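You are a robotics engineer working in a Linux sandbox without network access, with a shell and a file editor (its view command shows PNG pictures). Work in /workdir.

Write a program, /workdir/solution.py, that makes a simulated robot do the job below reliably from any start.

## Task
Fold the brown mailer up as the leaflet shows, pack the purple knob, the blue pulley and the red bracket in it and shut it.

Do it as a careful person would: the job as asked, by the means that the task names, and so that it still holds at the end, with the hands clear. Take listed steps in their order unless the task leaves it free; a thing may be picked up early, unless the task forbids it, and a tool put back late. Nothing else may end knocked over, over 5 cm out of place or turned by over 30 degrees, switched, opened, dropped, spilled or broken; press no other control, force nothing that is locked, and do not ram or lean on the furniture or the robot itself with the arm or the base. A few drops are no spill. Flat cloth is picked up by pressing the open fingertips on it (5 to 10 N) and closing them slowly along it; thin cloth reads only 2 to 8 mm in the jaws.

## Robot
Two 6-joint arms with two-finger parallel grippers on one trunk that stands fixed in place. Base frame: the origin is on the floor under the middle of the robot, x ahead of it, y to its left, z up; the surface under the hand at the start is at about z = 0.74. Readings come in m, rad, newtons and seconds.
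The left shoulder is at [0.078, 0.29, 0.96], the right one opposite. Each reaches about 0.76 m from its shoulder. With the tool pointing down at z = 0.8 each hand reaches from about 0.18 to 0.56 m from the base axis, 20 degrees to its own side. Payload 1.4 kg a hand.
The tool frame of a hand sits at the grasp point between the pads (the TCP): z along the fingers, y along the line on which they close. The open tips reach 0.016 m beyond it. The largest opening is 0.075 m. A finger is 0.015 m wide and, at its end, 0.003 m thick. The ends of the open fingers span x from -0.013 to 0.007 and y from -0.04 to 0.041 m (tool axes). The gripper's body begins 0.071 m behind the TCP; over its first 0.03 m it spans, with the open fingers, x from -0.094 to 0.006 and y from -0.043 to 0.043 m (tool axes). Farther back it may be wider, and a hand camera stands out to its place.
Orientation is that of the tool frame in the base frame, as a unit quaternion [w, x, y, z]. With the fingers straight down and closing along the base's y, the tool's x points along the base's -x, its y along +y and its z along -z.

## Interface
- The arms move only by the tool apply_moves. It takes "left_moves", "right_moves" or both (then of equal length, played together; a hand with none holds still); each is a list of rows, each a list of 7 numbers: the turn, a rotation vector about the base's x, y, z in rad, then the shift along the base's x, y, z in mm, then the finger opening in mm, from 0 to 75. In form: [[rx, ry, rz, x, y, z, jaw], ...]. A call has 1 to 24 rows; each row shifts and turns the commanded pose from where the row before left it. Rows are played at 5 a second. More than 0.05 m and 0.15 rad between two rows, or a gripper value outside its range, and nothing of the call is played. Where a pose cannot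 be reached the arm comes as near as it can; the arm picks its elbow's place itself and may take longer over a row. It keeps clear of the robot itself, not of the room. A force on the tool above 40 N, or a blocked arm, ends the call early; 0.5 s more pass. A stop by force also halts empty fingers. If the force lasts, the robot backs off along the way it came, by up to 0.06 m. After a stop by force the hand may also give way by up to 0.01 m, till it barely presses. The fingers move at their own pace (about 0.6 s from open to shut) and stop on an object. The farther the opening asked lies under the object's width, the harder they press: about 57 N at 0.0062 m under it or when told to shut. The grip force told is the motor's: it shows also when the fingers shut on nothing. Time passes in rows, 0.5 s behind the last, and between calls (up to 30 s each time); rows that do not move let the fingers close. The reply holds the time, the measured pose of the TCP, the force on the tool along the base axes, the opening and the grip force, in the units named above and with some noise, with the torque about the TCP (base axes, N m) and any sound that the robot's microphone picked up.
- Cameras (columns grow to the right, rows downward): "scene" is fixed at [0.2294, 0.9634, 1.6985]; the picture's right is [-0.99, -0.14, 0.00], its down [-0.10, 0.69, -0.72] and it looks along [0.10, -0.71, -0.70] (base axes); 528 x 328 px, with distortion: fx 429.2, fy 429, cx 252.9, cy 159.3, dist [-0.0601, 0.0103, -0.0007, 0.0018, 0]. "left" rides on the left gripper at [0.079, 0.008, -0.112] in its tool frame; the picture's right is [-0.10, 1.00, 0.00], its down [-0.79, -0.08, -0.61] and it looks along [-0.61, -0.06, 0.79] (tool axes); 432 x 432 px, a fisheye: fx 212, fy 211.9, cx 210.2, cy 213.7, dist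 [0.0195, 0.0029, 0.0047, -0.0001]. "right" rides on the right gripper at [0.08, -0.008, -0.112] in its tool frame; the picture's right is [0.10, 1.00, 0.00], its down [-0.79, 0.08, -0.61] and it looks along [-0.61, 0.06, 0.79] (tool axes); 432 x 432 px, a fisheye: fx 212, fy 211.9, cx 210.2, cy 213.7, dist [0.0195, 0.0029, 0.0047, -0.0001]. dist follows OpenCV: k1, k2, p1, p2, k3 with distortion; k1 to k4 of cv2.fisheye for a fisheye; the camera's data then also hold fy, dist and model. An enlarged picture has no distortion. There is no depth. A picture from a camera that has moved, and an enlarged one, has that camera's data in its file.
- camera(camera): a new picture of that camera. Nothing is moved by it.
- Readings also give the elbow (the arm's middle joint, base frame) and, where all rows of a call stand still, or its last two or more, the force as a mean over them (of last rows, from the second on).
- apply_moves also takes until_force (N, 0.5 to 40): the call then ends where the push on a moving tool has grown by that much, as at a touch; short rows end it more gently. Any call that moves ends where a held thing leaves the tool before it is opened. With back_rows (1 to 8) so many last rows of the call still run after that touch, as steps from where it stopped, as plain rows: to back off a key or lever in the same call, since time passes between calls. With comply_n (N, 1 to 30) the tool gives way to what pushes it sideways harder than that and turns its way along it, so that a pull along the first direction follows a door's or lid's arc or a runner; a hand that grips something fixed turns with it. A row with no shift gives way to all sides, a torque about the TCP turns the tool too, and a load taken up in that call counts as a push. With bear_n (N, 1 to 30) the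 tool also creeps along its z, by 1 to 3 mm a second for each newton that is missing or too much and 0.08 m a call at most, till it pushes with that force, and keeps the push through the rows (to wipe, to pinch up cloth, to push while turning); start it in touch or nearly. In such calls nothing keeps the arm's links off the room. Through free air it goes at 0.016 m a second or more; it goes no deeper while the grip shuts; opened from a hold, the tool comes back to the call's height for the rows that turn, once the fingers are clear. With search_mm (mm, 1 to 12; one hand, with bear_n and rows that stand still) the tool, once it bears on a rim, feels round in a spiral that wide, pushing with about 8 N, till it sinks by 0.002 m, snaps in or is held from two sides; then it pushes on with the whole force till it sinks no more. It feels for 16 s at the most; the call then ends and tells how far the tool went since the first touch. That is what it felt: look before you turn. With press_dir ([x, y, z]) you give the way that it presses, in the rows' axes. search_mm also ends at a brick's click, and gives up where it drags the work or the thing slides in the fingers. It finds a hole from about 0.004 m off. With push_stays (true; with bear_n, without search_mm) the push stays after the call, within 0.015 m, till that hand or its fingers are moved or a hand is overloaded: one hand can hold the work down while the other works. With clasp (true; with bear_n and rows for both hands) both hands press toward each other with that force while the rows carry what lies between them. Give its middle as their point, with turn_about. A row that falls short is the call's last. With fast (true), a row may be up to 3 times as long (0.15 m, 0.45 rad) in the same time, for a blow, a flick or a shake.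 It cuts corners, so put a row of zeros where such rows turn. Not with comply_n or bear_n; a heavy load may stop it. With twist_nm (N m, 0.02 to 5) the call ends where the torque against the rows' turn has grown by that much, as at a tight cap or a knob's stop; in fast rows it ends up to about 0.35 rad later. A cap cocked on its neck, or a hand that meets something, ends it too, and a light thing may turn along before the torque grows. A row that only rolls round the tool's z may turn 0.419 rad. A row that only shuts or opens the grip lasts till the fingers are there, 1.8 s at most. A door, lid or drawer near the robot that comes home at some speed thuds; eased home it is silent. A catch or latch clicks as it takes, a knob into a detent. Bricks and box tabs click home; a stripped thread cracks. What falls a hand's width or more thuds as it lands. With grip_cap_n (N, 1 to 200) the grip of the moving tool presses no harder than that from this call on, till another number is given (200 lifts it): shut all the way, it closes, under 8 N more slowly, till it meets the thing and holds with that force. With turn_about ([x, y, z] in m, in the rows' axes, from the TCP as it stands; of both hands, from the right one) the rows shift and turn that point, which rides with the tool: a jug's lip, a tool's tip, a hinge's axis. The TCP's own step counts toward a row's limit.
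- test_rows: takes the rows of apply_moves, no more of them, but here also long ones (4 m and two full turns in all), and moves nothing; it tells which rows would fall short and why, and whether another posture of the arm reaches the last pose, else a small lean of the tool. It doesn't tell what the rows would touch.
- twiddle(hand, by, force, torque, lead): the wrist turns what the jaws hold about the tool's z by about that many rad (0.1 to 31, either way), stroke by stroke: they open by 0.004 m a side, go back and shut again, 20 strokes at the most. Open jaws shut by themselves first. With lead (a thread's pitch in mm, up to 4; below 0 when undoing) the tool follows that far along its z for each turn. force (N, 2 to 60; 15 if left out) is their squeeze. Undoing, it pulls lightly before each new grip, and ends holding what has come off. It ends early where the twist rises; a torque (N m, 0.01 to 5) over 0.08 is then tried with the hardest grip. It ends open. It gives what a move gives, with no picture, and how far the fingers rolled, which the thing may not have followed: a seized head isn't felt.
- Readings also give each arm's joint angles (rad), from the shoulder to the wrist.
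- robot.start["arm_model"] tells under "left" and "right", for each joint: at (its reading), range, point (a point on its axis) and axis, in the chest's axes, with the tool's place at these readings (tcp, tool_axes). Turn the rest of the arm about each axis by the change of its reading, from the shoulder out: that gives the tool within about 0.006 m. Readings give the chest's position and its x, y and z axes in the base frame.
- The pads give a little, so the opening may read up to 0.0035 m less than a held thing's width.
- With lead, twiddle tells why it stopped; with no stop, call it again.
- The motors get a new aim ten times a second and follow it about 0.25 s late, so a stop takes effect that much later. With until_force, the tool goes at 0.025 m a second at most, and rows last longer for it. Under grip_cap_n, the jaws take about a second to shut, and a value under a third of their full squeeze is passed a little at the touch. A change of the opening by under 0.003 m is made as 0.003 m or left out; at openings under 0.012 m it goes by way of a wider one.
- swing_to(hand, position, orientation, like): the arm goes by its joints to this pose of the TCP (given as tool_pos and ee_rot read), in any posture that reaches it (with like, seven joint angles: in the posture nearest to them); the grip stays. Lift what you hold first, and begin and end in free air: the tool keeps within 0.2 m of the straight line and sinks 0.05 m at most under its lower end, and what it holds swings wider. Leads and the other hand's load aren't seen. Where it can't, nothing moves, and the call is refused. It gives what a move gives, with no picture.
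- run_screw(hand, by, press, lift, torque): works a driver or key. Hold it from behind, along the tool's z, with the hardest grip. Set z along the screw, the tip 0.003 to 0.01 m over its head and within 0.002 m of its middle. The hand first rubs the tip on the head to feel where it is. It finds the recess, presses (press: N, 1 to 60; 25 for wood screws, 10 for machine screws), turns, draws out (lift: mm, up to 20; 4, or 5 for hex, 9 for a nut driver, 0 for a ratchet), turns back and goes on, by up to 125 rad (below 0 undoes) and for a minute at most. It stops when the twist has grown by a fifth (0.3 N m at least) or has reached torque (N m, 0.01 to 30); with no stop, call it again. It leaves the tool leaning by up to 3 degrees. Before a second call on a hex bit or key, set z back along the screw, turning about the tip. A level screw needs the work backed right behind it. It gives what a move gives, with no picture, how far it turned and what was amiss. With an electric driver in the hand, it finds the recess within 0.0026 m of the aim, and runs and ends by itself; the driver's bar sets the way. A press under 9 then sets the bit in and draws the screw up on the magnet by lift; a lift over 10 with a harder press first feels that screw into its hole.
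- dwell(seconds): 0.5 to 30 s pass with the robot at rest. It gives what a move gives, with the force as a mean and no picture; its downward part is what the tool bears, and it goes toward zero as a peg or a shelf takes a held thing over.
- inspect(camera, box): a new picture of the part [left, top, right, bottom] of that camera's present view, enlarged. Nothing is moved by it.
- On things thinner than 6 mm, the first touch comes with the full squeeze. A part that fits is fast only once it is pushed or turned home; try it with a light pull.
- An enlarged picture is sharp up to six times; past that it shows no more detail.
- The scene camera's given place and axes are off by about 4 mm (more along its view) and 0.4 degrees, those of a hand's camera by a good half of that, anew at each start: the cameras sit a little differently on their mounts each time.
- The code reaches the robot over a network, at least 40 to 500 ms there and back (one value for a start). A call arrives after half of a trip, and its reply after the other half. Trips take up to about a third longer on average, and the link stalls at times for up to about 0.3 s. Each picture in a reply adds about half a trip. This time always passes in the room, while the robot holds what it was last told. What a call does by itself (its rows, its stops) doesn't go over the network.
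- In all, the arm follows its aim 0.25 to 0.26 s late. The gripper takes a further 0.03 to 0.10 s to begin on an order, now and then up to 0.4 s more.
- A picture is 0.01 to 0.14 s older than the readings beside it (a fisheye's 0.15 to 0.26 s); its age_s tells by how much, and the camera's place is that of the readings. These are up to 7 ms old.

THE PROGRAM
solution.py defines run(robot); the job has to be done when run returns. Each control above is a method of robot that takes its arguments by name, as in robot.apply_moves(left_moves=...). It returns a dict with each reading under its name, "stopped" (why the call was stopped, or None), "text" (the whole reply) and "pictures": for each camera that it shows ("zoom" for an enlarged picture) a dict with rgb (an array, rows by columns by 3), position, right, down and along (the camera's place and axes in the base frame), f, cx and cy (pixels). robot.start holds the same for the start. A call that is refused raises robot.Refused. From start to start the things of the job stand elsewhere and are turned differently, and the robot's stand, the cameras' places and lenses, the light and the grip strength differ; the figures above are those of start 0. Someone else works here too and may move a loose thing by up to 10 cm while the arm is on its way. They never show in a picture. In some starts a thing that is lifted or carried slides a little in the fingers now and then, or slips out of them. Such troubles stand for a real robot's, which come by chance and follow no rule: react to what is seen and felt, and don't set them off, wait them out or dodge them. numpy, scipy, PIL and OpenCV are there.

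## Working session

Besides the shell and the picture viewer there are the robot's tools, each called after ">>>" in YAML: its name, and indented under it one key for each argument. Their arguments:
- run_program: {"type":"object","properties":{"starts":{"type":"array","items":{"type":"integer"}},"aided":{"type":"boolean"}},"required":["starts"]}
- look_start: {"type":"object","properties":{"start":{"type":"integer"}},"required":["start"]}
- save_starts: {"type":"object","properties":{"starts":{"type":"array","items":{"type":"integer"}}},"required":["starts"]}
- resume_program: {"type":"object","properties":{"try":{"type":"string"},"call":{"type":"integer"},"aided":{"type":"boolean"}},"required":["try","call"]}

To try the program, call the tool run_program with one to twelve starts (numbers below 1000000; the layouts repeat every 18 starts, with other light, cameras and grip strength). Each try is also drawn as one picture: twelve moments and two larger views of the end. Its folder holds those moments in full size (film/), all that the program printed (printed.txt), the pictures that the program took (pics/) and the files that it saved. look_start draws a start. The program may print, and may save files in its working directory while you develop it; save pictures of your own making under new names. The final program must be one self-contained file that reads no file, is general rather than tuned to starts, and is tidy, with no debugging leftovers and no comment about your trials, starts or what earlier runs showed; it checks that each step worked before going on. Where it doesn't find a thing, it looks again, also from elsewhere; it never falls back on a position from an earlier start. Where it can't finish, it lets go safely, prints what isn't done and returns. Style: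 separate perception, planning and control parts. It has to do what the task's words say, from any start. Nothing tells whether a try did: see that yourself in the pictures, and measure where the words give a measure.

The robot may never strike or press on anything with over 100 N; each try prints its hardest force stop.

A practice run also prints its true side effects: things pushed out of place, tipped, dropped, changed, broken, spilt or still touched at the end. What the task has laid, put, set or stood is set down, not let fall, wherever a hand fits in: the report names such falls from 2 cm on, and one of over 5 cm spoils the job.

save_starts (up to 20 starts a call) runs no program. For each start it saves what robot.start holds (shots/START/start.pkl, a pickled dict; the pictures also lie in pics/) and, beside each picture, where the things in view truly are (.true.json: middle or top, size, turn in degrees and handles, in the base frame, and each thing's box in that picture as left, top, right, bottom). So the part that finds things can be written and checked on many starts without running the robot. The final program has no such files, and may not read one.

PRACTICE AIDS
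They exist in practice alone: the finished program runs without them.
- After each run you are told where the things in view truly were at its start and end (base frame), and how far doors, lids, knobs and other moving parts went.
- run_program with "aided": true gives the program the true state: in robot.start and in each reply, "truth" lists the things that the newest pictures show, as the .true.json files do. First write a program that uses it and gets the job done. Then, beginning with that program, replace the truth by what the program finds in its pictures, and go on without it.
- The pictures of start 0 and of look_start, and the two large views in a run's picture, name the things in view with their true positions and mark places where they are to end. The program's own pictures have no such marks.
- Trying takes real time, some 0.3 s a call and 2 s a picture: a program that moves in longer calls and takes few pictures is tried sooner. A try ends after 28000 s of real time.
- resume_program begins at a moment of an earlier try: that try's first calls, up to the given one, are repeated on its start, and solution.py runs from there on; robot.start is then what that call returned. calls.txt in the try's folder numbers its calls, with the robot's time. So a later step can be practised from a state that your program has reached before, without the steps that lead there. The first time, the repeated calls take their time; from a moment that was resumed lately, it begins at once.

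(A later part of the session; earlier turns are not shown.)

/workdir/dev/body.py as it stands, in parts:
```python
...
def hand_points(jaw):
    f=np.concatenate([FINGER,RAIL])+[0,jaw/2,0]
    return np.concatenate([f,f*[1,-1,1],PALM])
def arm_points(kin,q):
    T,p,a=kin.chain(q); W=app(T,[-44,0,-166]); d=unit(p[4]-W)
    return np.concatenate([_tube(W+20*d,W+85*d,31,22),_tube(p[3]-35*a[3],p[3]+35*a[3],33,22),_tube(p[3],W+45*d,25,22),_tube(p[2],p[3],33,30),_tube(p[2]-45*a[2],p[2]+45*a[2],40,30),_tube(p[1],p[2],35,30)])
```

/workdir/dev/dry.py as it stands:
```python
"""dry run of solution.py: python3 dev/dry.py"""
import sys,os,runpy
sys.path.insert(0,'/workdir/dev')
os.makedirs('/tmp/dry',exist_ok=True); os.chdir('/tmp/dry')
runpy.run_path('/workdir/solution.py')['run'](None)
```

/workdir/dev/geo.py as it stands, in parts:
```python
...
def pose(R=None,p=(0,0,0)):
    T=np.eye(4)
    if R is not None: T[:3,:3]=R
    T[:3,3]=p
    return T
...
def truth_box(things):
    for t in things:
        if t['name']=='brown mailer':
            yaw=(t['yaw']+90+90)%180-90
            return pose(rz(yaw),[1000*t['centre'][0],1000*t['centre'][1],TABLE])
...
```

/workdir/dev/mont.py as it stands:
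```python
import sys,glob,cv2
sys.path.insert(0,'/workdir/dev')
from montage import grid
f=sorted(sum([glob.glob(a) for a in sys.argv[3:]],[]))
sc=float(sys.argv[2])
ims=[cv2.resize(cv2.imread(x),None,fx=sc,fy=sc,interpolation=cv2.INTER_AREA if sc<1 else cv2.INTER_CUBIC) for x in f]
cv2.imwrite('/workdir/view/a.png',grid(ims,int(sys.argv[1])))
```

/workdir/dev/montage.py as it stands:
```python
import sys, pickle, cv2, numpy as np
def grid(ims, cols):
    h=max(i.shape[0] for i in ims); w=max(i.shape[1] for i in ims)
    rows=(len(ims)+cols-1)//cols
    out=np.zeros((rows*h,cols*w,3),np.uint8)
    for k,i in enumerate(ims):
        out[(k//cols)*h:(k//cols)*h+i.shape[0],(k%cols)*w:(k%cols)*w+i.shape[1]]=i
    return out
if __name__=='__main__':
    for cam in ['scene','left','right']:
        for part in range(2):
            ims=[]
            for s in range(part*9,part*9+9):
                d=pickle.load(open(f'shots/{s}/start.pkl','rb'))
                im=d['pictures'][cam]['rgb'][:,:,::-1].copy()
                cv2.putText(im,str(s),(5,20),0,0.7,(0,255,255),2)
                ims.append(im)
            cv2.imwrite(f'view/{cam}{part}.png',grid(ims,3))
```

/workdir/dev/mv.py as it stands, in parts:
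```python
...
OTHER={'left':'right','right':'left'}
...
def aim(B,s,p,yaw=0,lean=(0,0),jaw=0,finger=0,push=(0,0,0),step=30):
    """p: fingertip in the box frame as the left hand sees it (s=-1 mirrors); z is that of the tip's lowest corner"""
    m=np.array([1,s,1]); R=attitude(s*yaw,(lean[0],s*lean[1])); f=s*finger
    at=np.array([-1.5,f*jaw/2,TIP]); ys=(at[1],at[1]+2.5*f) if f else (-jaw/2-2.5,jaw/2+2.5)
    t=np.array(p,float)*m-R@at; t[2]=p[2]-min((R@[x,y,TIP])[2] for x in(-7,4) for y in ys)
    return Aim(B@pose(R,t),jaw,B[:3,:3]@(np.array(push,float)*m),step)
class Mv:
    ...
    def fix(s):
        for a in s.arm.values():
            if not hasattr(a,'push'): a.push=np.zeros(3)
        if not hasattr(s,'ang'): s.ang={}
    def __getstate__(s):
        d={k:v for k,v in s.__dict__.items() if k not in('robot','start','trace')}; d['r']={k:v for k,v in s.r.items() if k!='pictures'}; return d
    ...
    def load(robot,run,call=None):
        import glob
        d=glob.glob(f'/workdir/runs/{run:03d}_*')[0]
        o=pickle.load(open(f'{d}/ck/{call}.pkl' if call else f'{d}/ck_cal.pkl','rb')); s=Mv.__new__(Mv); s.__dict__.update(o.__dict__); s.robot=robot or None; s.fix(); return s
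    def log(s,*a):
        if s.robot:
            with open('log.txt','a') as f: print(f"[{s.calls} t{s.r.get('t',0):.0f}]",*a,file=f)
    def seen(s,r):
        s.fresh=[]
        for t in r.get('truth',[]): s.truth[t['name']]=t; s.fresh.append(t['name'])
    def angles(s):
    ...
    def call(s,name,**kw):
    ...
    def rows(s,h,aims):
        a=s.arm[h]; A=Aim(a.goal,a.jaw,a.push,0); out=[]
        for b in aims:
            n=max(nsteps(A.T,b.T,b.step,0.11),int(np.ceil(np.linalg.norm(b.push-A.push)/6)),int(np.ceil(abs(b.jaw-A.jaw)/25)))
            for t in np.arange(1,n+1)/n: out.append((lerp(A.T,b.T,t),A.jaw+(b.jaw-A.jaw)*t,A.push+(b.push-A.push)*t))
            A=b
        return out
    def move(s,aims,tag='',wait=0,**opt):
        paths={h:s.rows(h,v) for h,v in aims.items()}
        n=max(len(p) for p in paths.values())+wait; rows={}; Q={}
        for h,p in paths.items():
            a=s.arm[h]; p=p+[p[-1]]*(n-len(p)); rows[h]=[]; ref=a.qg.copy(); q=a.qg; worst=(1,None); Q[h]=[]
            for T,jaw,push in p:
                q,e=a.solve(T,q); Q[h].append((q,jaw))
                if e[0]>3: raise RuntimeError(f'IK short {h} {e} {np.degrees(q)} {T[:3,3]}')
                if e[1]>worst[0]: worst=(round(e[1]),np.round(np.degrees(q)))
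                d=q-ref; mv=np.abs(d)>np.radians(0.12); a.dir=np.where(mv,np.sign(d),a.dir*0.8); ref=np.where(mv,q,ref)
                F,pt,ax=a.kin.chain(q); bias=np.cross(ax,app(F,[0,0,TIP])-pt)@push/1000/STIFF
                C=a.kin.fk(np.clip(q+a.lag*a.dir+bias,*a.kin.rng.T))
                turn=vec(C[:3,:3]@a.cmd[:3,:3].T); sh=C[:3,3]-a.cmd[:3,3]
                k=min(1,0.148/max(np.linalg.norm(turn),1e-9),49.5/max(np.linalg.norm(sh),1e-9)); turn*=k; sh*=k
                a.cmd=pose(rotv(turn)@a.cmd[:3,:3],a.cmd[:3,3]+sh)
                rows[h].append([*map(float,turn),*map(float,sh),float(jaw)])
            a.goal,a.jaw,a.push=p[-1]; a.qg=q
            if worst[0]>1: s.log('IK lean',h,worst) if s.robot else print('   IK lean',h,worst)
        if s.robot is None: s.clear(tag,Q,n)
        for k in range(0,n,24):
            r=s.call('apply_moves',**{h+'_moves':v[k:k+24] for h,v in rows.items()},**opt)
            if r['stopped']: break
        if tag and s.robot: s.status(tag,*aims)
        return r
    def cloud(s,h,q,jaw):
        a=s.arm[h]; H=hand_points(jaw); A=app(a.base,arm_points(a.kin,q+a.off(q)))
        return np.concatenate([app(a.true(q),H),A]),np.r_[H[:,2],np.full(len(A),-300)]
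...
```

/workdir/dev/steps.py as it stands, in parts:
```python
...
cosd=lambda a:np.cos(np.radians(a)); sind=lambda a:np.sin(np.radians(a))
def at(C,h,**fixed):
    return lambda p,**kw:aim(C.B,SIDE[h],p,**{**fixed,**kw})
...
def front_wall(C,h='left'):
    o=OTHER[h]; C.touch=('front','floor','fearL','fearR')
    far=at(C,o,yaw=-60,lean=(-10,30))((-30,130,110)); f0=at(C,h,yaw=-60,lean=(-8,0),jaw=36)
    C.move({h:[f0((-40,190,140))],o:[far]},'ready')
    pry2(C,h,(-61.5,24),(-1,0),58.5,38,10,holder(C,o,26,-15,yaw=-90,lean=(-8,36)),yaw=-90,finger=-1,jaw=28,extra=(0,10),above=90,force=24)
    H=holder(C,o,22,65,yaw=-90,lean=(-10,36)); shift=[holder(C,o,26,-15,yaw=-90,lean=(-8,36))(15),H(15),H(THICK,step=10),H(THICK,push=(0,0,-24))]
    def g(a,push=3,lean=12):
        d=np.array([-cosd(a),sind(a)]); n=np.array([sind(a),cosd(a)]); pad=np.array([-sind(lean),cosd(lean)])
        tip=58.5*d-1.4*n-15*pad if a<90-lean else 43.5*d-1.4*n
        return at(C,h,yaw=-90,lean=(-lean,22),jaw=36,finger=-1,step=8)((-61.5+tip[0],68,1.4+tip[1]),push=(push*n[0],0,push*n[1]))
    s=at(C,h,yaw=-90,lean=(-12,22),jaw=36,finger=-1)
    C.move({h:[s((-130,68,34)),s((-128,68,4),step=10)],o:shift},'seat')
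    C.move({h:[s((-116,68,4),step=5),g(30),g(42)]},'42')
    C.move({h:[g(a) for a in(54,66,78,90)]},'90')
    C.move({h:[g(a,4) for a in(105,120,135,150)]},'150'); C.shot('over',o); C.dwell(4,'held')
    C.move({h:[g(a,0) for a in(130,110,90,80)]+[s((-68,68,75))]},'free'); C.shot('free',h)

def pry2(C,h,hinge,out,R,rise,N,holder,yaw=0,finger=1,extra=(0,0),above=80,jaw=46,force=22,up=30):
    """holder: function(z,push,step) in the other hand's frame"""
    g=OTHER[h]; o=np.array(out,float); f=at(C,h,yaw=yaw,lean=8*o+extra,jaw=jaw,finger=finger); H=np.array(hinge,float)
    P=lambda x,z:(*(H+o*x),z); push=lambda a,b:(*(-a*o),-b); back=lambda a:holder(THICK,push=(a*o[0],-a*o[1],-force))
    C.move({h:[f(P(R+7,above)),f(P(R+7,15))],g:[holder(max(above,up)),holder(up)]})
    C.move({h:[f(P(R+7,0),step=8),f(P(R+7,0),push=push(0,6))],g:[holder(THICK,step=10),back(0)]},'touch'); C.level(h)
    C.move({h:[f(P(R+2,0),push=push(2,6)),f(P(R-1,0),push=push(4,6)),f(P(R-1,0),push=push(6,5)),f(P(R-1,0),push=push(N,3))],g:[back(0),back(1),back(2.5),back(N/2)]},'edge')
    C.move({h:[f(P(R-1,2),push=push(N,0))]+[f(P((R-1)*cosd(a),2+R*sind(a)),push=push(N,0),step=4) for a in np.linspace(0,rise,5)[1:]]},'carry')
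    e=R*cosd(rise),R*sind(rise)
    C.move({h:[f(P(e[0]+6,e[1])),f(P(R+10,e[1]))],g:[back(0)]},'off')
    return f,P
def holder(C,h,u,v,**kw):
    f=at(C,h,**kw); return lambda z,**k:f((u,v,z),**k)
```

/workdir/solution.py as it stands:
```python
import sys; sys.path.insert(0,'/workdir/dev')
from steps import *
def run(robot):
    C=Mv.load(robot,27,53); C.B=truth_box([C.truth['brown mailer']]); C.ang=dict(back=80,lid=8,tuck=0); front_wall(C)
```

View /workdir/view/a.png

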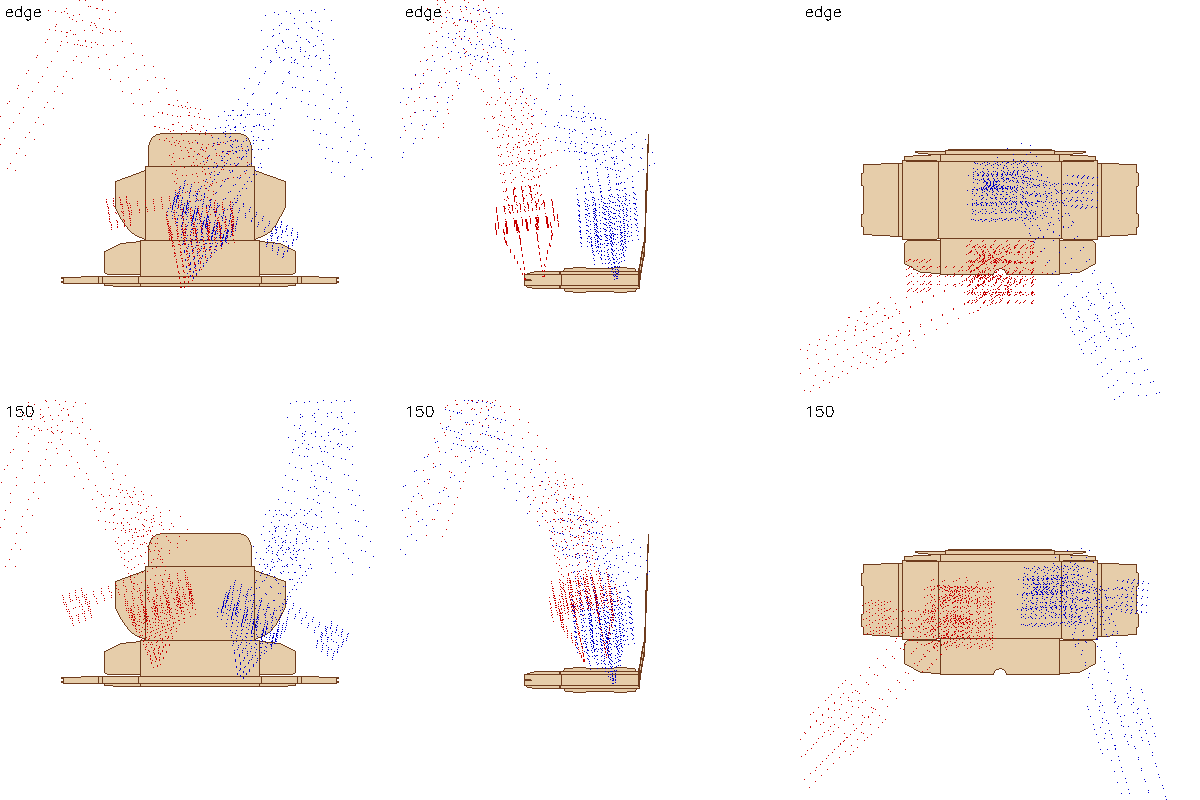

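```bash
cd /workdir; python3 - <<'EOF'
s=open('dev/steps.py').read()
s=s.replace("pry2(C,h,(-61.5,24),(-1,0),58.5,38,10,holder(C,o,26,-15,yaw=-90,lean=(-8,36)),yaw=-90,finger=-1,jaw=28,extra=(0,10),above=90,force=24)","pry2(C,h,(-61.5,-21),(-1,0),58.5,38,10,holder(C,o,26,30,yaw=-90,lean=(-9,36)),yaw=-90,finger=-1,jaw=28,extra=(0,26),above=70,force=24)")
s=s.replace("shift=[holder(C,o,26,-15,yaw=-90,lean=(-8,36))(15)","shift=[holder(C,o,26,30,yaw=-90,lean=(-9,36))(15)")
open('dev/steps.py','w').write(s)
EOF
python3 dev/dry.py
```

```text
ready n9 
- n10 r.tuck:2 hh:6 [-36, -2, 192] zl -47 zr -71
touch n7 r.lid:7 r.tuck:2
edge n4 r.lid:7 r.tuck:3
carry n13 hh:17 [-39, -27, 137] zl -61 zr -96
off n3 r.lid:7 r.tuck:3 hh:21 [-39, -27, 137] zl -61 zr -96
seat n12 r.lid:9 r.tuck:2
42 n7 
90 n8 
150 n8 
free n9 
```

```bash
cd /workdir; sed -i 's/C.move({h:\[f0((-40,190,140))\],o:\[far\]},.ready.)/C.move({h:[f0((-20,190,140)),f0((-125,110,100))],o:[far]},"ready")/' dev/steps.py; python3 dev/dry.py
```

```text
ready n14 
- n9 r.tuck:2
touch n7 r.lid:7 r.tuck:2
edge n4 r.lid:7 r.tuck:3
carry n13 hh:17 [-39, -27, 137] zl -61 zr -96
off n3 r.lid:7 r.tuck:3 hh:21 [-39, -27, 137] zl -61 zr -96
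seat n12 r.lid:9 r.tuck:2
42 n7 
90 n8 
150 n8 
free n9 
```

>>> resume_program:
  try: "027_start13"
  call: 53
  aided: true

```text
start 13: the program ran to its end; ended at 120 s after 14 calls; force stops 1, the hardest at 42 N; side effects: none; picture: runs/029_start13/film.png
truly, at the start (base frame, m): brown mailer middle [0.369, -0.002, 0.741], turned -97.0 degrees; purple knob middle [0.638, 0.151, 0.75], turned -125.0 degrees; brown mailer inside top [0.373, -0.003, 0.743], turned -97.0 degrees; blue pulley middle [0.572, -0.274, 0.75], turned 41.0 degrees; red bracket middle [0.464, -0.272, 0.75], turned 70.0 degrees; brown mailer left front ear middle [0.296, 0.13, 0.741], turned to -0.0 degrees (shut 90.0, open 0.0); brown mailer front wall middle [0.28, 0.009, 0.741], turned to 0.0 degrees (shut 90.0, open 0.0); bearing plate middle [0.37, -0.47, 0.744], turned -90.0 degrees; brown mailer left outer wall middle [0.385, 0.124, 0.741], turned to 0.0 degrees (shut 90.0, open 0.0); brown mailer left wall top middle [0.389, 0.157, 0.741], turned to 0.0 degrees (shut 90.0, open 0.0); brown mailer left inner wall middle [0.393, 0.188, 0.741], turned to 0.0 degrees (shut 90.0, open 0.0); spacer tube middle [0.456, -0.502, 0.763], turned -90.0 degrees; spacer tube middle [0.456, -0.45, 0.763], turned -90.0 degrees; brown mailer left back ear middle [0.473, 0.108, 0.741], turned to 0.0 degrees (shut 90.0, open 0.0); brown mailer right front ear middle [0.266, -0.113, 0.741], turned to -0.0 degrees (shut 90.0, open 0.0); brown mailer back wall middle [0.459, -0.013, 0.741], turned to -0.0 degrees (shut 90.0, open 0.0)
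truly, at the end (base frame, m): brown mailer middle [0.395, -0.021, 0.741], turned -87.0 degrees; purple knob middle [0.638, 0.151, 0.75], turned -125.0 degrees; brown mailer inside top [0.399, -0.021, 0.743], turned -87.0 degrees; blue pulley middle [0.572, -0.274, 0.75], turned 41.0 degrees; red bracket middle [0.464, -0.272, 0.75], turned 70.0 degrees; brown mailer right outer wall middle [0.402, -0.148, 0.742], turned to 0.4 degrees (shut 90.0, open 0.0); brown mailer right back ear middle [0.471, -0.139, 0.768], turned to -1.4 degrees (shut 90.0, open 0.0); brown mailer right wall top middle [0.404, -0.18, 0.742], turned to 0.0 degrees (shut 90.0, open 0.0); brown mailer back wall middle [0.464, -0.017, 0.77], turned to 73.8 degrees (shut 90.0, open 0.0); brown mailer left front ear middle [0.299, 0.096, 0.742], turned to 1.1 degrees (shut 90.0, open 0.0); brown mailer right front ear middle [0.313, -0.148, 0.742], turned to 0.5 degrees (shut 90.0, open 0.0); brown mailer right inner wall middle [0.406, -0.212, 0.742], turned to 0.0 degrees (shut 90.0, open 0.0); brown mailer left outer wall middle [0.388, 0.107, 0.742], turned to 0.1 degrees (shut 90.0, open 0.0); brown mailer right lid wing middle [0.482, -0.125, 0.858], turned to -1.1 degrees (shut 90.0, open 0.0); brown mailer front wall middle [0.305, -0.026, 0.742], turned to 0.3 degrees (shut 90.0, open 0.0); brown mailer left wall top middle [0.386, 0.139, 0.742], turned to -0.0 degrees (shut 90.0, open 0.0)
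truly, parts that move: brown mailer left front ear turns from 90 (shut) to 0 (open) degrees: -0 at the start, -0 to 1.1 on the way, 1.1 at the end; brown mailer front wall turns from 90 (shut) to 0 (open) degrees: 0 at the start, 0 to 0.3 on the way, 0.3 at the end; brown mailer left outer wall turns from 90 (shut) to 0 (open) degrees: 0 at the start, 0 to 0.1 on the way, 0.1 at the end; brown mailer left wall top turns from 90 (shut) to 0 (open) degrees: 0 at the start, 0 to 0 on the way, -0 at the end; brown mailer left inner wall turns from 90 (shut) to 0 (open) degrees: 0 at the start, 0 to 0 on the way, -0 at the end; brown mailer left back ear turns from 90 (shut) to 0 (open) degrees: 0 at the start, -1.4 to 0 on the way, -1.3 at the end; brown mailer right front ear turns from 90 (shut) to 0 (open) degrees: -0 at the start, -0 to 0.5 on the way, 0.5 at the end; brown mailer back wall turns from 90 (shut) to 0 (open) degrees: -0 at the start, -0 to 74.1 on the way, 73.8 at the end
```

```bash
cd /workdir; R=$(ls -d runs/*|tail -1); cat $R/log.txt; python3 dev/mont.py 3 1 "$R/s_*.png"
```

```text
[54 t93] ready l:e(-3,1,-3) F(1,1,2) r:e(1,-1,-1) F(0,-1,-0) back=73 box(0,0,0) 
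[56 t98] touch l:e(-4,4,3) F(-1,1,14) r:e(-6,-6,-6) F(-5,-5,32)  box(0,0,0) 
[56 t98] level left 3.2
[57 t99] edge l:e(8,11,1) F(-9,4,4) r(1,-0,2) r:e(-8,-7,-8) F(-3,-6,32)  box(3,2,-1) 
[58 t100] !!  {'left hand out of reach, approached as far as the arm can': 'row 2 (row 2: the arm would meet the other arm; short by 0.006 m and 0.0 rad)'}
[58 t100] carry l:e(-3,10,-35) F(-7,0,-2) r(2,-0,2) w29.8  box(3,2,-1) 
[59 t102] off l:e(-3,-0,-34) F(3,-1,0) r(0,-2,1) r:e(-3,-5,-5) F(-7,-5,30)  box(3,2,-1) 
[60 t104] !! stopped in row 9 (left hand): the force on the tool passed its limit at 42 N (the readings are from after the stop); the commanded pose is now the measured one {'stopped in row 9 (left hand)': 'the force on the tool passed its limit at 42 N (the readings are from after the stop); the commanded pose is now the measured one'}
[60 t104] seat l:e(0,0,0) F(-1,2,7) r:e(0,0,0) F(1,1,-1)  box(3,1,-1) 
[61 t107] 42 l:e(12,-6,8) F(0,-1,-2) r(-1,-2,0)  box(3,1,-1) 
[62 t110] 90 l:e(12,2,3) F(-2,1,1) r(-0,-2,1)  box(3,1,-1) 
[63 t112] 150 l:e(1,10,-11) F(-2,2,2) r(2,0,1)  box(3,1,-1) 
[65 t117] held   box(3,1,-1) 
[66 t120] free l:e(0,4,-1) F(-2,1,-2)  box(3,1,-1) 
```

```bash
cd /workdir
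cat > solution.py <<'EOF'
import sys; sys.path.insert(0,'/workdir/dev')
from steps import *
def delta(A,B): return [*map(float,vec(B[:3,:3]@A[:3,:3].T)),*map(float,B[:3,3]-A[:3,3])]
def run(robot):
    C=Mv.load(robot,27,53); C.B=pose(None,[380,0,TABLE])
    C.move({h:[at(C,h)((-60,200,150))] for h in HANDS})
    rng=np.random.default_rng(0); out=[]
    for k in range(260):
        P={h:[] for h in HANDS}; J={}
        d=rng.uniform(-60,60); d=np.array([sind(d),cosd(d),0])
        for h in HANDS:
            s=SIDE[h]; J[h]=float(rng.choice([0,0,30,60])); kw=dict(yaw=rng.choice([-90,-90,0,0,-45,45]),lean=(rng.uniform(-25,5),rng.uniform(0,40)),jaw=J[h]); z=rng.uniform(5,60)
            f=lambda r:aim(C.B,s,((s*d*r)[0]-20,(d*r)[1],z),**kw).T
            a=C.arm[h]; P[h]=f
        def q(h,T): return C.arm[h].kin.ik(T,np.radians([30,30,100,20,80,0]))
        def cl(h,T):
            a=C.arm[h]; qq,e=q(h,T); return np.concatenate([app(T,hand_points(J[h])),arm_points(a.kin,qq)]),e
        def gap(r):
            (A,e1),(B,e2)=[cl(h,P[h](r)) for h in HANDS]; return cKDTree(A).query(B)[0].min(),max(e1[1],e2[1])
        r=150
        for _ in range(12):
            g,e=gap(r)
            if g<62: break
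            r-=(g-55)/2
        if e>0.5 or g>62: continue
        rs=[r+60]+list(r-np.arange(23)*1.75); rows={}
        for h in HANDS:
            Ts=[C.arm[h].cmd]+[P[h](x) for x in rs]; rows[h+'_moves']=[delta(A,B)+[J[h]] for A,B in zip(Ts,Ts[1:])]
        try: res=robot.test_rows(**rows)
        except robot.Refused as e: res={'text':'REF '+str(e)}
        out.append(({h:[P[h](x) for x in rs] for h in HANDS},J,res['text']))
        if k<3: C.log(res)
    pickle.dump(out,open('self.pkl','wb'))
EOF
```

```text
(no output)
```

>>> resume_program:
  try: "027_start13"
  call: 53

```text
start 13: the program ran to its end; ended at 103 s after 30 calls; force stops 0; side effects: none; picture: runs/030_start13/film.png
truly, at the start (base frame, m): brown mailer middle [0.369, -0.002, 0.741], turned -97.0 degrees; purple knob middle [0.638, 0.151, 0.75], turned -125.0 degrees; brown mailer inside top [0.373, -0.003, 0.743], turned -97.0 degrees; blue pulley middle [0.572, -0.274, 0.75], turned 41.0 degrees; red bracket middle [0.464, -0.272, 0.75], turned 70.0 degrees; brown mailer left front ear middle [0.296, 0.13, 0.741], turned to -0.0 degrees (shut 90.0, open 0.0); brown mailer front wall middle [0.28, 0.009, 0.741], turned to 0.0 degrees (shut 90.0, open 0.0); bearing plate middle [0.37, -0.47, 0.744], turned -90.0 degrees; brown mailer left outer wall middle [0.385, 0.124, 0.741], turned to 0.0 degrees (shut 90.0, open 0.0); brown mailer left wall top middle [0.389, 0.157, 0.741], turned to 0.0 degrees (shut 90.0, open 0.0); brown mailer left inner wall middle [0.393, 0.188, 0.741], turned to 0.0 degrees (shut 90.0, open 0.0); spacer tube middle [0.456, -0.502, 0.763], turned -90.0 degrees; spacer tube middle [0.456, -0.45, 0.763], turned -90.0 degrees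; brown mailer left back ear middle [0.473, 0.108, 0.741], turned to 0.0 degrees (shut 90.0, open 0.0); brown mailer right front ear middle [0.266, -0.113, 0.741], turned to -0.0 degrees (shut 90.0, open 0.0); brown mailer back wall middle [0.459, -0.013, 0.741], turned to -0.0 degrees (shut 90.0, open 0.0)
truly, at the end (base frame, m): brown mailer middle [0.392, -0.022, 0.741], turned -86.0 degrees; purple knob middle [0.638, 0.151, 0.75], turned -125.0 degrees; brown mailer inside top [0.396, -0.021, 0.743], turned -86.0 degrees; blue pulley middle [0.572, -0.274, 0.75], turned 41.0 degrees; red bracket middle [0.464, -0.272, 0.75], turned 70.0 degrees; brown mailer right front ear middle [0.312, -0.15, 0.742], turned to 0.5 degrees (shut 90.0, open 0.0); brown mailer left inner wall middle [0.378, 0.169, 0.742], turned to -0.0 degrees (shut 90.0, open 0.0); brown mailer left wall top middle [0.381, 0.138, 0.742], turned to -0.0 degrees (shut 90.0, open 0.0); brown mailer right wall top middle [0.404, -0.181, 0.742], turned to 0.0 degrees (shut 90.0, open 0.0); brown mailer right inner wall middle [0.406, -0.213, 0.742], turned to 0.0 degrees (shut 90.0, open 0.0); brown mailer right lid wing middle [0.481, -0.124, 0.859], turned to -1.1 degrees (shut 90.0, open 0.0); brown mailer left lid wing middle [0.462, 0.092, 0.859], turned to 5.9 degrees (shut 90.0, open 0.0); brown mailer right outer wall middle [0.402, -0.149, 0.742], turned to 0.5 degrees (shut 90.0, open 0.0); brown mailer left front ear middle [0.295, 0.094, 0.742], turned to 1.1 degrees (shut 90.0, open 0.0); brown mailer left outer wall middle [0.383, 0.105, 0.742], turned to 0.0 degrees (shut 90.0, open 0.0); brown mailer right back ear middle [0.471, -0.139, 0.768], turned to -1.4 degrees (shut 90.0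, open 0.0)
truly, parts that move: brown mailer left front ear turns from 90 (shut) to 0 (open) degrees: -0 at the start, -0 to 1.1 on the way, 1.1 at the end; brown mailer front wall turns from 90 (shut) to 0 (open) degrees: 0 at the start, 0 to 0 on the way, 0 at the end; brown mailer left outer wall turns from 90 (shut) to 0 (open) degrees: 0 at the start, 0 to 0 on the way, 0 at the end; brown mailer left wall top turns from 90 (shut) to 0 (open) degrees: 0 at the start, 0 to 0 on the way, -0 at the end; brown mailer left inner wall turns from 90 (shut) to 0 (open) degrees: 0 at the start, 0 to 0 on the way, -0 at the end; brown mailer left back ear turns from 90 (shut) to 0 (open) degrees: 0 at the start, -1.4 to 0 on the way, -1.4 at the end; brown mailer right front ear turns from 90 (shut) to 0 (open) degrees: -0 at the start, -0 to 0.5 on the way, 0.5 at the end; brown mailer back wall turns from 90 (shut) to 0 (open) degrees: -0 at the start, -0 to -0 on the way, -0 at the end
```

```bash
cd /workdir; R=$(ls -d runs/*|tail -1); cut -c1-900 $R/log.txt; python3 -c "
import pickle
o=pickle.load(open('$R/self.pkl','rb')); print(len(o))
for x in o[3:8]: print(x[2][:400]); print('--')"
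```

```text
29
left hand would fall short: row 1 (row 1: the arm would meet the other arm; short by 0.123 m and 0.262 rad; another posture of the arm reaches the last pose)
right hand would fall short: row 1 (row 1: the arm would meet the other arm; short by 0.06 m and 0.297 rad; another posture of the arm reaches the last pose)
--
left hand would fall short: row 1 (row 1: the arm would meet the other arm; short by 0.129 m and 0.07 rad; no clear posture reaches the last pose from here; it does with the tool turned by [-0.524, 0.0, -0.087] rad about the base axes)
right hand would fall short: row 1 (row 1: the arm would meet the other arm; short by 0.042 m and 0.105 rad; another posture of the arm reaches the last pose)
--
left hand would fall short: row 1, 2 (row 1: the arm would meet the other arm; short by 0.116 m and 0.175 rad; no clear posture reaches the last pose from here; it does with the tool turned by [-0.244, 0.017, -0.105] rad about the base axes)
right hand would fall short: row 1 (row 1: the arm would meet the other arm; short by 0.056 m and 0.227 rad; another posture of the arm reaches the last pose)
--
left hand would fall short: row 1 (row 1: the arm would meet the other arm; short by 0.122 m and 0.087 rad; no clear posture reaches the last pose from here; it does with the tool turned by [-0.175, 0.192, -0.035] rad about the base axes)
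right hand would fall short: row 1 (row 1: the arm would meet the other arm; short by 0.061 m and 0.157 rad; no clear posture reaches the last pose from here; it
--
left hand would fall short: row 1 (row 1: the arm would meet the other arm; short by 0.126 m and 0.07 rad; no clear posture reaches the last pose from here; it does with the tool turned by [-0.262, 0.0, 0.0] rad about the base axes)
right hand would fall short: row 1 (row 1: the arm would meet the other arm; short by 0.053 m and 0.087 rad; another posture of the arm reaches the last pose)
--
cut: runs/030_start13/log.txt: No such file or directory
```

```bash
cd /workdir; cat > /tmp/t2.py <<'EOF'
import sys; sys.path.insert(0,'/workdir/dev')
from steps import *
o=pickle.load(open('/workdir/runs/030_start13/self.pkl','rb'))
C=Mv.load(None,30,54); print([C.arm[h].cmd[:3,3] for h in HANDS],C.r['left_tool_pos'],C.r['right_tool_pos'])
for P,J,t in o[:29]:
    print([np.round(P[h][0][:3,3]) for h in HANDS],[np.round(P[h][1][:3,3]) for h in HANDS],t[:90].replace('\n',' '))
EOF
python3 /tmp/t2.py
```

```text
[array([311.346, 197.182, 903.555]), array([ 318.871, -204.318,  909.754])] [0.3135, 0.1957, 0.9034] [0.3168, -0.2051, 0.9095]
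[array([ 182., -117.,  804.]), array([ 182., -117.,  804.])] [array([232., -84., 804.]), array([232., -84., 804.])] left hand would fall short: row 1 (row 1: the arm would meet the other arm; short by 0.121
[array([ 249., -181.,  779.]), array([ 249., -181.,  779.])] [array([ 278., -129.,  779.]), array([ 278., -129.,  779.])] left hand would fall short: row 1 (row 1: the arm would meet the other arm; short by 0.124
[array([ 178., -114.,  804.]), array([ 178., -114.,  804.])] [array([229., -82., 804.]), array([229., -82., 804.])] left hand would fall short: row 1 (row 1: the arm would meet the other arm; short by 0.111
[array([ 208., -151.,  768.]), array([ 208., -151.,  768.])] [array([ 251., -109.,  768.]), array([ 251., -109.,  768.])] left hand would fall short: row 1 (row 1: the arm would meet the other arm; short by 0.123
[array([ 241., -178.,  805.]), array([ 241., -178.,  805.])] [array([ 274., -128.,  805.]), array([ 274., -128.,  805.])] left hand would fall short: row 1 (row 1: the arm would meet the other arm; short by 0.129
[array([ 189., -138.,  813.]), array([ 189., -138.,  813.])] [array([ 236., -100.,  813.]), array([ 236., -100.,  813.])] left hand would fall short: row 1, 2 (row 1: the arm would meet the other arm; short by 0.
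[array([ 202., -147.,  771.]), array([ 202., -147.,  771.])] [array([ 246., -106.,  771.]), array([ 246., -106.,  771.])] left hand would fall short: row 1 (row 1: the arm would meet the other arm; short by 0.122
[array([ 200., -142.,  812.]), array([ 200., -142.,  812.])] [array([ 245., -102.,  812.]), array([ 245., -102.,  812.])] left hand would fall short: row 1 (row 1: the arm would meet the other arm; short by 0.126
[array([ 189., -130.,  783.]), array([ 189., -130.,  783.])] [array([237., -93., 783.]), array([237., -93., 783.])] left hand would fall short: row 1 (row 1: the arm would meet the other arm; short by 0.134
[array([ 489., -162.,  812.]), array([ 489., -162.,  812.])] [array([ 450., -116.,  812.]), array([ 450., -116.,  812.])] left hand would fall short: row 1, 2 (row 1: the arm would meet the other arm; short by 0.
[array([ 213., -159.,  808.]), array([ 213., -159.,  808.])] [array([ 254., -114.,  808.]), array([ 254., -114.,  808.])] left hand would fall short: row 1 (row 1: the arm would meet the other arm; short by 0.121
[array([ 195., -139.,  807.]), array([ 195., -139.,  807.])] [array([240., -99., 807.]), array([240., -99., 807.])] left hand would fall short: row 1 (row 1: the arm would meet the other arm; short by 0.116
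[array([ 268., -192.,  781.]), array([ 268., -192.,  781.])] [array([ 293., -137.,  781.]), array([ 293., -137.,  781.])] left hand would fall short: row 1 (row 1: the arm would meet the other arm; short by 0.13 
[array([ 284., -198.,  773.]), array([ 284., -198.,  773.])] [array([ 304., -141.,  773.]), array([ 304., -141.,  773.])] left hand would fall short: row 1 (row 1: the arm would meet the other arm; short by 0.128
[array([ 173., -109.,  795.]), array([ 173., -109.,  795.])] [array([225., -79., 795.]), array([225., -79., 795.])] left hand would fall short: row 1 (row 1: the arm would meet the other arm; short by 0.123
[array([ 186., -131.,  776.]), array([ 186., -131.,  776.])] [array([234., -95., 776.]), array([234., -95., 776.])] left hand would fall short: row 1 (row 1: the arm would meet the other arm; short by 0.13 
[array([ 227., -167.,  780.]), array([ 227., -167.,  780.])] [array([ 264., -120.,  780.]), array([ 264., -120.,  780.])] left hand would fall short: row 1 (row 1: the arm would meet the other arm; short by 0.135
[array([ 197., -139.,  815.]), array([ 197., -139.,  815.])] [array([ 243., -101.,  815.]), array([ 243., -101.,  815.])] left hand would fall short: row 1 (row 1: the arm would meet the other arm; short by 0.127
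[array([ 244., -176.,  816.]), array([ 244., -176.,  816.])] [array([ 277., -126.,  816.]), array([ 277., -126.,  816.])] left hand would fall short: row 1 (row 1: the arm would meet the other arm; short by 0.129
[array([ 276., -198.,  793.]), array([ 276., -198.,  793.])] [array([ 299., -142.,  793.]), array([ 299., -142.,  793.])] left hand would fall short: row 1 (row 1: the arm would meet the other arm; short by 0.138
[array([ 254., -190.,  778.]), array([ 254., -190.,  778.])] [array([ 282., -137.,  778.]), array([ 282., -137.,  778.])] left hand would fall short: row 1, 2 (row 1: the arm would meet the other arm; short by 0.
[array([ 222., -168.,  786.]), array([ 222., -168.,  786.])] [array([ 260., -121.,  786.]), array([ 260., -121.,  786.])] left hand would fall short: row 1 (row 1: the arm would meet the other arm; short by 0.132
[array([ 179., -115.,  774.]), array([ 179., -115.,  774.])] [array([230., -82., 774.]), array([230., -82., 774.])] left hand would fall short: row 1 (row 1: the arm would meet the other arm; short by 0.126
[array([ 264., -193.,  779.]), array([ 264., -193.,  779.])] [array([ 290., -139.,  779.]), array([ 290., -139.,  779.])] left hand would fall short: row 1 (row 1: the arm would meet the other arm; short by 0.139
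[array([ 249., -184.,  777.]), array([ 249., -184.,  777.])] [array([ 278., -132.,  777.]), array([ 278., -132.,  777.])] left hand would fall short: row 1 (row 1: the arm would meet the other arm; short by 0.13 
[array([ 213., -157.,  770.]), array([ 213., -157.,  770.])] [array([ 254., -113.,  770.]), array([ 254., -113.,  770.])] left hand would fall short: row 1 (row 1: the arm would meet the other arm; short by 0.133
[array([ 249., -186.,  772.]), array([ 249., -186.,  772.])] [array([ 278., -134.,  772.]), array([ 278., -134.,  772.])] left hand would fall short: row 1, 2 (row 1: the arm would meet the other arm; short by 0.
[array([ 200., -144.,  802.]), array([ 200., -144.,  802.])] [array([ 244., -103.,  802.]), array([ 244., -103.,  802.])] left hand would fall short: row 1 (row 1: the arm would meet the other arm; short by 0.127
[array([ 221., -165.,  810.]), array([ 221., -165.,  810.])] [array([ 259., -118.,  810.]), array([ 259., -118.,  810.])] left hand would fall short: row 1, 2 (row 1: the arm would meet the other arm; short by 0.
```

```bash
cd /workdir; sed -i 's/f=lambda r:aim(C.B,s,((s\*d\*r)\[0\]-20,(d\*r)\[1\],z),\*\*kw).T/f=lambda r,s=s,z=z,kw=kw:aim(C.B,s,((s*d*r)[0]-20,(d*r)[1],z),**kw).T/; s/range(260)/range(200)/; s/if g<62: break/if abs(g-55)<5: break/' solution.py; grep -n "lambda r" solution.py; python3 - <<'EOF'
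import runpy,sys
sys.path.insert(0,'/workdir/dev')
EOF
```

```text
13:            f=lambda r,s=s,z=z,kw=kw:aim(C.B,s,((s*d*r)[0]-20,(d*r)[1],z),**kw).T
```

>>> resume_program:
  try: "027_start13"
  call: 53

```text
start 13: the program ran to its end; ended at 146 s after 201 calls; force stops 0; side effects: none; picture: runs/031_start13/film.png
truly, at the start (base frame, m): brown mailer middle [0.369, -0.002, 0.741], turned -97.0 degrees; purple knob middle [0.638, 0.151, 0.75], turned -125.0 degrees; brown mailer inside top [0.373, -0.003, 0.743], turned -97.0 degrees; blue pulley middle [0.572, -0.274, 0.75], turned 41.0 degrees; red bracket middle [0.464, -0.272, 0.75], turned 70.0 degrees; brown mailer left front ear middle [0.296, 0.13, 0.741], turned to -0.0 degrees (shut 90.0, open 0.0); brown mailer front wall middle [0.28, 0.009, 0.741], turned to 0.0 degrees (shut 90.0, open 0.0); bearing plate middle [0.37, -0.47, 0.744], turned -90.0 degrees; brown mailer left outer wall middle [0.385, 0.124, 0.741], turned to 0.0 degrees (shut 90.0, open 0.0); brown mailer left wall top middle [0.389, 0.157, 0.741], turned to 0.0 degrees (shut 90.0, open 0.0); brown mailer left inner wall middle [0.393, 0.188, 0.741], turned to 0.0 degrees (shut 90.0, open 0.0); spacer tube middle [0.456, -0.502, 0.763], turned -90.0 degrees; spacer tube middle [0.456, -0.45, 0.763], turned -90.0 degrees; brown mailer left back ear middle [0.473, 0.108, 0.741], turned to 0.0 degrees (shut 90.0, open 0.0); brown mailer right front ear middle [0.266, -0.113, 0.741], turned to -0.0 degrees (shut 90.0, open 0.0); brown mailer back wall middle [0.459, -0.013, 0.741], turned to -0.0 degrees (shut 90.0, open 0.0)
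truly, at the end (base frame, m): brown mailer middle [0.392, -0.022, 0.741], turned -86.0 degrees; purple knob middle [0.638, 0.151, 0.75], turned -125.0 degrees; brown mailer inside top [0.396, -0.021, 0.743], turned -86.0 degrees; blue pulley middle [0.572, -0.274, 0.75], turned 41.0 degrees; red bracket middle [0.464, -0.272, 0.75], turned 70.0 degrees; brown mailer right front ear middle [0.312, -0.15, 0.742], turned to 0.5 degrees (shut 90.0, open 0.0); brown mailer left inner wall middle [0.378, 0.169, 0.742], turned to -0.0 degrees (shut 90.0, open 0.0); brown mailer right lid wing middle [0.481, -0.124, 0.859], turned to -1.1 degrees (shut 90.0, open 0.0); brown mailer left wall top middle [0.381, 0.138, 0.742], turned to -0.0 degrees (shut 90.0, open 0.0); brown mailer right wall top middle [0.404, -0.181, 0.742], turned to 0.0 degrees (shut 90.0, open 0.0); brown mailer right inner wall middle [0.406, -0.213, 0.742], turned to 0.0 degrees (shut 90.0, open 0.0); brown mailer left lid wing middle [0.462, 0.092, 0.859], turned to 5.9 degrees (shut 90.0, open 0.0); brown mailer right outer wall middle [0.402, -0.149, 0.742], turned to 0.5 degrees (shut 90.0, open 0.0); brown mailer left front ear middle [0.295, 0.094, 0.742], turned to 1.1 degrees (shut 90.0, open 0.0); brown mailer left outer wall middle [0.383, 0.105, 0.742], turned to 0.0 degrees (shut 90.0, open 0.0); brown mailer right back ear middle [0.471, -0.139, 0.768], turned to -1.4 degrees (shut 90.0, open 0.0)
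truly, parts that move: brown mailer left front ear turns from 90 (shut) to 0 (open) degrees: -0 at the start, -0 to 1.1 on the way, 1.1 at the end; brown mailer front wall turns from 90 (shut) to 0 (open) degrees: 0 at the start, 0 to 0 on the way, 0 at the end; brown mailer left outer wall turns from 90 (shut) to 0 (open) degrees: 0 at the start, 0 to 0 on the way, 0 at the end; brown mailer left wall top turns from 90 (shut) to 0 (open) degrees: 0 at the start, 0 to 0 on the way, -0 at the end; brown mailer left inner wall turns from 90 (shut) to 0 (open) degrees: 0 at the start, 0 to 0 on the way, -0 at the end; brown mailer left back ear turns from 90 (shut) to 0 (open) degrees: 0 at the start, -1.4 to 0 on the way, -1.4 at the end; brown mailer right front ear turns from 90 (shut) to 0 (open) degrees: -0 at the start, -0 to 0.5 on the way, 0.5 at the end; brown mailer back wall turns from 90 (shut) to 0 (open) degrees: -0 at the start, -0 to -0 on the way, -0 at the end
```

```bash
cd /workdir; cat > /tmp/t2.py <<'EOF'
import sys,re,glob; sys.path.insert(0,'/workdir/dev')
from steps import *
o=pickle.load(open(sorted(glob.glob('/workdir/runs/*/self.pkl'))[-1],'rb')); C=Mv.load(None,30,54); print(len(o)); R=[]
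for P,J,t in o:
    m=[int(x) for x in re.findall(r'row (\d+): the arm would meet the other arm',t)]
    i=min(m)-1 if m else 23
    cl=[];Z=[]
    for h in HANDS:
        a=C.arm[h]; T=P[h][i]; q,e=a.kin.ik(T,np.radians([30,30,100,20,80,0])); H=hand_points(J[h]); A=arm_points(a.kin,q); cl.append(np.concatenate([app(T,H),A])); Z.append(app(inv(T),cl[-1]))
    d,j=cKDTree(cl[0]).query(cl[1]); k=d.argmin()
    R.append((round(d[k]),i if m else -1,np.round(Z[0][j[k]]).astype(int).tolist(),np.round(Z[1][k]).astype(int).tolist(),J['left'],J['right'],'' if m or 'fall' not in t else t[:100]))
R.sort(key=lambda r:-r[0]); print('none',sum(r[1]<0 for r in R),[r[0] for r in R if r[1]<0]); print([r[0] for r in R if r[1]>=0])
for r in [r for r in R if r[1]>=0][:16]: print(r)
EOF
python3 /tmp/t2.py
```

```text
200
none 200 [30, 25, 23, 17, 15, 15, 14, 13, 12, 12, 11, 11, 11, 11, 10, 10, 10, 9, 9, 9, 8, 8, 8, 8, 7, 7, 6, 6, 6, 6, 6, 6, 6, 6, 5, 5, 5, 5, 5, 5, 5, 5, 5, 5, 5, 5, 5, 4, 4, 4, 4, 4, 4, 4, 4, 4, 4, 4, 4, 4, 4, 4, 4, 4, 4, 4, 4, 4, 4, 4, 4, 4, 4, 4, 4, 4, 4, 3, 3, 3, 3, 3, 3, 3, 3, 3, 3, 3, 3, 3, 3, 3, 3, 3, 3, 3, 3, 3, 3, 3, 3, 3, 3, 3, 3, 3, 3, 3, 3, 3, 3, 3, 3, 3, 3, 2, 2, 2, 2, 2, 2, 2, 2, 2, 2, 2, 2, 2, 2, 2, 2, 2, 2, 2, 2, 2, 2, 2, 2, 2, 2, 2, 2, 2, 2, 2, 2, 2, 2, 2, 2, 2, 2, 2, 2, 2, 2, 2, 2, 2, 2, 2, 2, 2, 2, 2, 2, 2, 2, 2, 1, 1, 1, 1, 1, 1, 1, 1, 1, 1, 1, 1, 1, 1, 1, 1, 1, 1, 1, 1, 1, 1, 1, 1, 1, 1, 1, 1, 1, 1]
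[]
```

```bash
cd /workdir; python3 - <<'EOF'
import pickle,collections,re
o=pickle.load(open('/workdir/runs/031_start13/self.pkl','rb'))
c=collections.Counter(re.sub(r'[\d.]+','#',t)[:140] for _,_,t in o)
for k,v in c.most_common(6): print(v,repr(k))
print(o[0][2][:500])
EOF
```

```text
177 'every row is in reach'
6 "left hand would fall short: row #, #, #, #, #, #, #, #, #, #, #, #, #, #, #, #, #, #, #, #, #, #, #, # (row #: the arm would meet the robot'"
5 'right hand would fall short: row #, #, #, #, #, #, #, #, #, #, #, #, #, #, #, #, #, #, #, #, #, #, #, # (row #: the arm would meet the robot'
5 "left hand would fall short: row # (row #: the arm would meet the robot's body; short by # m and # rad; another posture of the arm reaches th"
2 "right hand would fall short: row #, # (row #: the arm would meet the robot's body; short by # m and # rad; another posture of the arm reache"
2 "right hand would fall short: row # (row #: the arm would meet the robot's body; short by # m and # rad; another posture of the arm reaches t"
every row is in reach
```

```bash
cd /workdir
python3 - <<'EOF'
s=open('dev/mv.py').read()
s=s.replace("""        for k in range(0,n,24):
            r=s.call('apply_moves',**{h+'_moves':v[k:k+24] for h,v in rows.items()},**opt)
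""","""        for k in range(0,n,24):
            if s.robot and any(np.any(a.push) for a in s.arm.values()):
                t=s.call('test_rows',**{h+'_moves':v[k:k+24] for h,v in rows.items()})['text']
                if 'fall short' in t: s.log('TEST',tag,t); raise RuntimeError(t)
            r=s.call('apply_moves',**{h+'_moves':v[k:k+24] for h,v in rows.items()},**opt)
            if 'out of reach' in r['text']: raise RuntimeError('out of reach')
""")
s=s.replace("s.fresh=[]\n        for t in r.get","if 'truth' in r: s.fresh=[]\n        for t in r.get")
s=s.replace("if not hasattr(s,'ang'): s.ang={}","if not hasattr(s,'ang'): s.ang={}\n        if not hasattr(s,'fresh'): s.fresh=[]")
open('dev/mv.py','w').write(s)
s=open('dev/steps.py').read()
s=s.replace("def pry2(C,h,hinge,out,R,rise,N,holder,yaw=0,finger=1,extra=(0,0),above=80,jaw=46,force=22,up=30):","def pry2(C,h,hinge,out,R,rise,N,holder,yaw=0,finger=1,extra=(0,0),above=80,jaw=46,force=22,up=30,tilt=8):")
s=s.replace("g=OTHER[h]; o=np.array(out,float); f=at(C,h,yaw=yaw,lean=8*o+extra","g=OTHER[h]; o=np.array(out,float); f=at(C,h,yaw=yaw,lean=tilt*o+extra")
s=s.replace("holder(C,o,26,30,yaw=-90,lean=(-9,36)),yaw=-90,finger=-1,jaw=28,extra=(0,26),above=70,force=24)","holder(C,o,32,30,yaw=-90,lean=(-5,36)),yaw=-90,finger=-1,jaw=24,extra=(0,24),above=70,force=24,tilt=15)")
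s=s.replace("shift=[holder(C,o,26,30,yaw=-90,lean=(-9,36))(15)","shift=[holder(C,o,32,30,yaw=-90,lean=(-5,36))(15)")
open('dev/steps.py','w').write(s)
EOF
cat > solution.py <<'EOF'
import sys; sys.path.insert(0,'/workdir/dev')
from steps import *
def run(robot):
    C=Mv.load(robot,27,53); C.B=truth_box([C.truth['brown mailer']]); C.ang=dict(back=80,lid=8,tuck=0); front_wall(C)
EOF
python3 dev/dry.py
```

```text
ready n14 
- n8 r.lid:0 r.tuck:2 r.wingR:1
touch n7 r.back:9 r.lid:0 r.tuck:0 r.wingR:0
edge n4 r.back:9 r.lid:0 r.tuck:0 r.wingR:0
carry n13 
off n3 r.back:9 r.lid:0 r.tuck:0 r.wingR:0
seat n12 r.lid:0 r.tuck:0 r.wingR:0
42 n7 
90 n8 
150 n8 
free n9 
```

>>> resume_program:
  try: "027_start13"
  call: 53
  aided: true

```text
start 13: the program ran to its end; ended at 124 s after 23 calls; force stops 2, the hardest at 41 N; side effects: mailer is still touched; picture: runs/032_start13/film.png
truly, at the start (base frame, m): brown mailer middle [0.369, -0.002, 0.741], turned -97.0 degrees; purple knob middle [0.638, 0.151, 0.75], turned -125.0 degrees; brown mailer inside top [0.373, -0.003, 0.743], turned -97.0 degrees; blue pulley middle [0.572, -0.274, 0.75], turned 41.0 degrees; red bracket middle [0.464, -0.272, 0.75], turned 70.0 degrees; brown mailer left front ear middle [0.296, 0.13, 0.741], turned to -0.0 degrees (shut 90.0, open 0.0); brown mailer front wall middle [0.28, 0.009, 0.741], turned to 0.0 degrees (shut 90.0, open 0.0); bearing plate middle [0.37, -0.47, 0.744], turned -90.0 degrees; brown mailer left outer wall middle [0.385, 0.124, 0.741], turned to 0.0 degrees (shut 90.0, open 0.0); brown mailer left wall top middle [0.389, 0.157, 0.741], turned to 0.0 degrees (shut 90.0, open 0.0); brown mailer left inner wall middle [0.393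, 0.188, 0.741], turned to 0.0 degrees (shut 90.0, open 0.0); spacer tube middle [0.456, -0.502, 0.763], turned -90.0 degrees; spacer tube middle [0.456, -0.45, 0.763], turned -90.0 degrees; brown mailer left back ear middle [0.473, 0.108, 0.741], turned to 0.0 degrees (shut 90.0, open 0.0); brown mailer right front ear middle [0.266, -0.113, 0.741], turned to -0.0 degrees (shut 90.0, open 0.0); brown mailer back wall middle [0.459, -0.013, 0.741], turned to -0.0 degrees (shut 90.0, open 0.0)
truly, at the end (base frame, m): brown mailer middle [0.412, -0.019, 0.741], turned -88.0 degrees; purple knob middle [0.638, 0.151, 0.75], turned -125.0 degrees; brown mailer inside top [0.416, -0.018, 0.743], turned -88.0 degrees; blue pulley middle [0.572, -0.274, 0.75], turned 41.0 degrees; red bracket middle [0.464, -0.272, 0.75], turned 70.0 degrees; brown mailer right outer wall middle [0.416, -0.146, 0.742], turned to 0.0 degrees (shut 90.0, open 0.0); brown mailer right wall top middle [0.417, -0.178, 0.742], turned to 0.0 degrees (shut 90.0, open 0.0); brown mailer right back ear middle [0.488, -0.139, 0.767], turned to -1.3 degrees (shut 90.0, open 0.0); brown mailer right front ear middle [0.326, -0.143, 0.742], turned to 0.5 degrees (shut 90.0, open 0.0); brown mailer left front ear middle [0.319, 0.101, 0.743], turned to 1.0 degrees (shut 90.0, open 0.0); brown mailer right inner wall middle [0.418, -0.21, 0.742], turned to 0.0 degrees (shut 90.0, open 0.0); brown mailer back wall middle [0.484, -0.017, 0.769], turned to 69.0 degrees (shut 90.0, open 0.0); brown mailer front wall middle [0.322, -0.021, 0.742], turned to 1.3 degrees (shut 90.0, open 0.0); brown mailer left outer wall middle [0.408, 0.109, 0.742], turned to 0.0 degrees (shut 90.0, open 0.0); brown mailer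 right lid wing middle [0.506, -0.124, 0.856], turned to -1.0 degrees (shut 90.0, open 0.0); brown mailer left wall top middle [0.407, 0.141, 0.742], turned to 0.0 degrees (shut 90.0, open 0.0)
truly, parts that move: brown mailer left front ear turns from 90 (shut) to 0 (open) degrees: -0 at the start, -0 to 1.1 on the way, 1 at the end; brown mailer front wall turns from 90 (shut) to 0 (open) degrees: 0 at the start, 0 to 1.3 on the way, 1.3 at the end; brown mailer left outer wall turns from 90 (shut) to 0 (open) degrees: 0 at the start, 0 to 0 on the way, 0 at the end; brown mailer left wall top turns from 90 (shut) to 0 (open) degrees: 0 at the start, 0 to 0 on the way, 0 at the end; brown mailer left inner wall turns from 90 (shut) to 0 (open) degrees: 0 at the start, 0 to 0 on the way, 0 at the end; brown mailer left back ear turns from 90 (shut) to 0 (open) degrees: 0 at the start, -1.4 to 0 on the way, -1.3 at the end; brown mailer right front ear turns from 90 (shut) to 0 (open) degrees: -0 at the start, -0 to 0.5 on the way, 0.5 at the end; brown mailer back wall turns from 90 (shut) to 0 (open) degrees: -0 at the start, -0 to 74.1 on the way, 69 at the end
```

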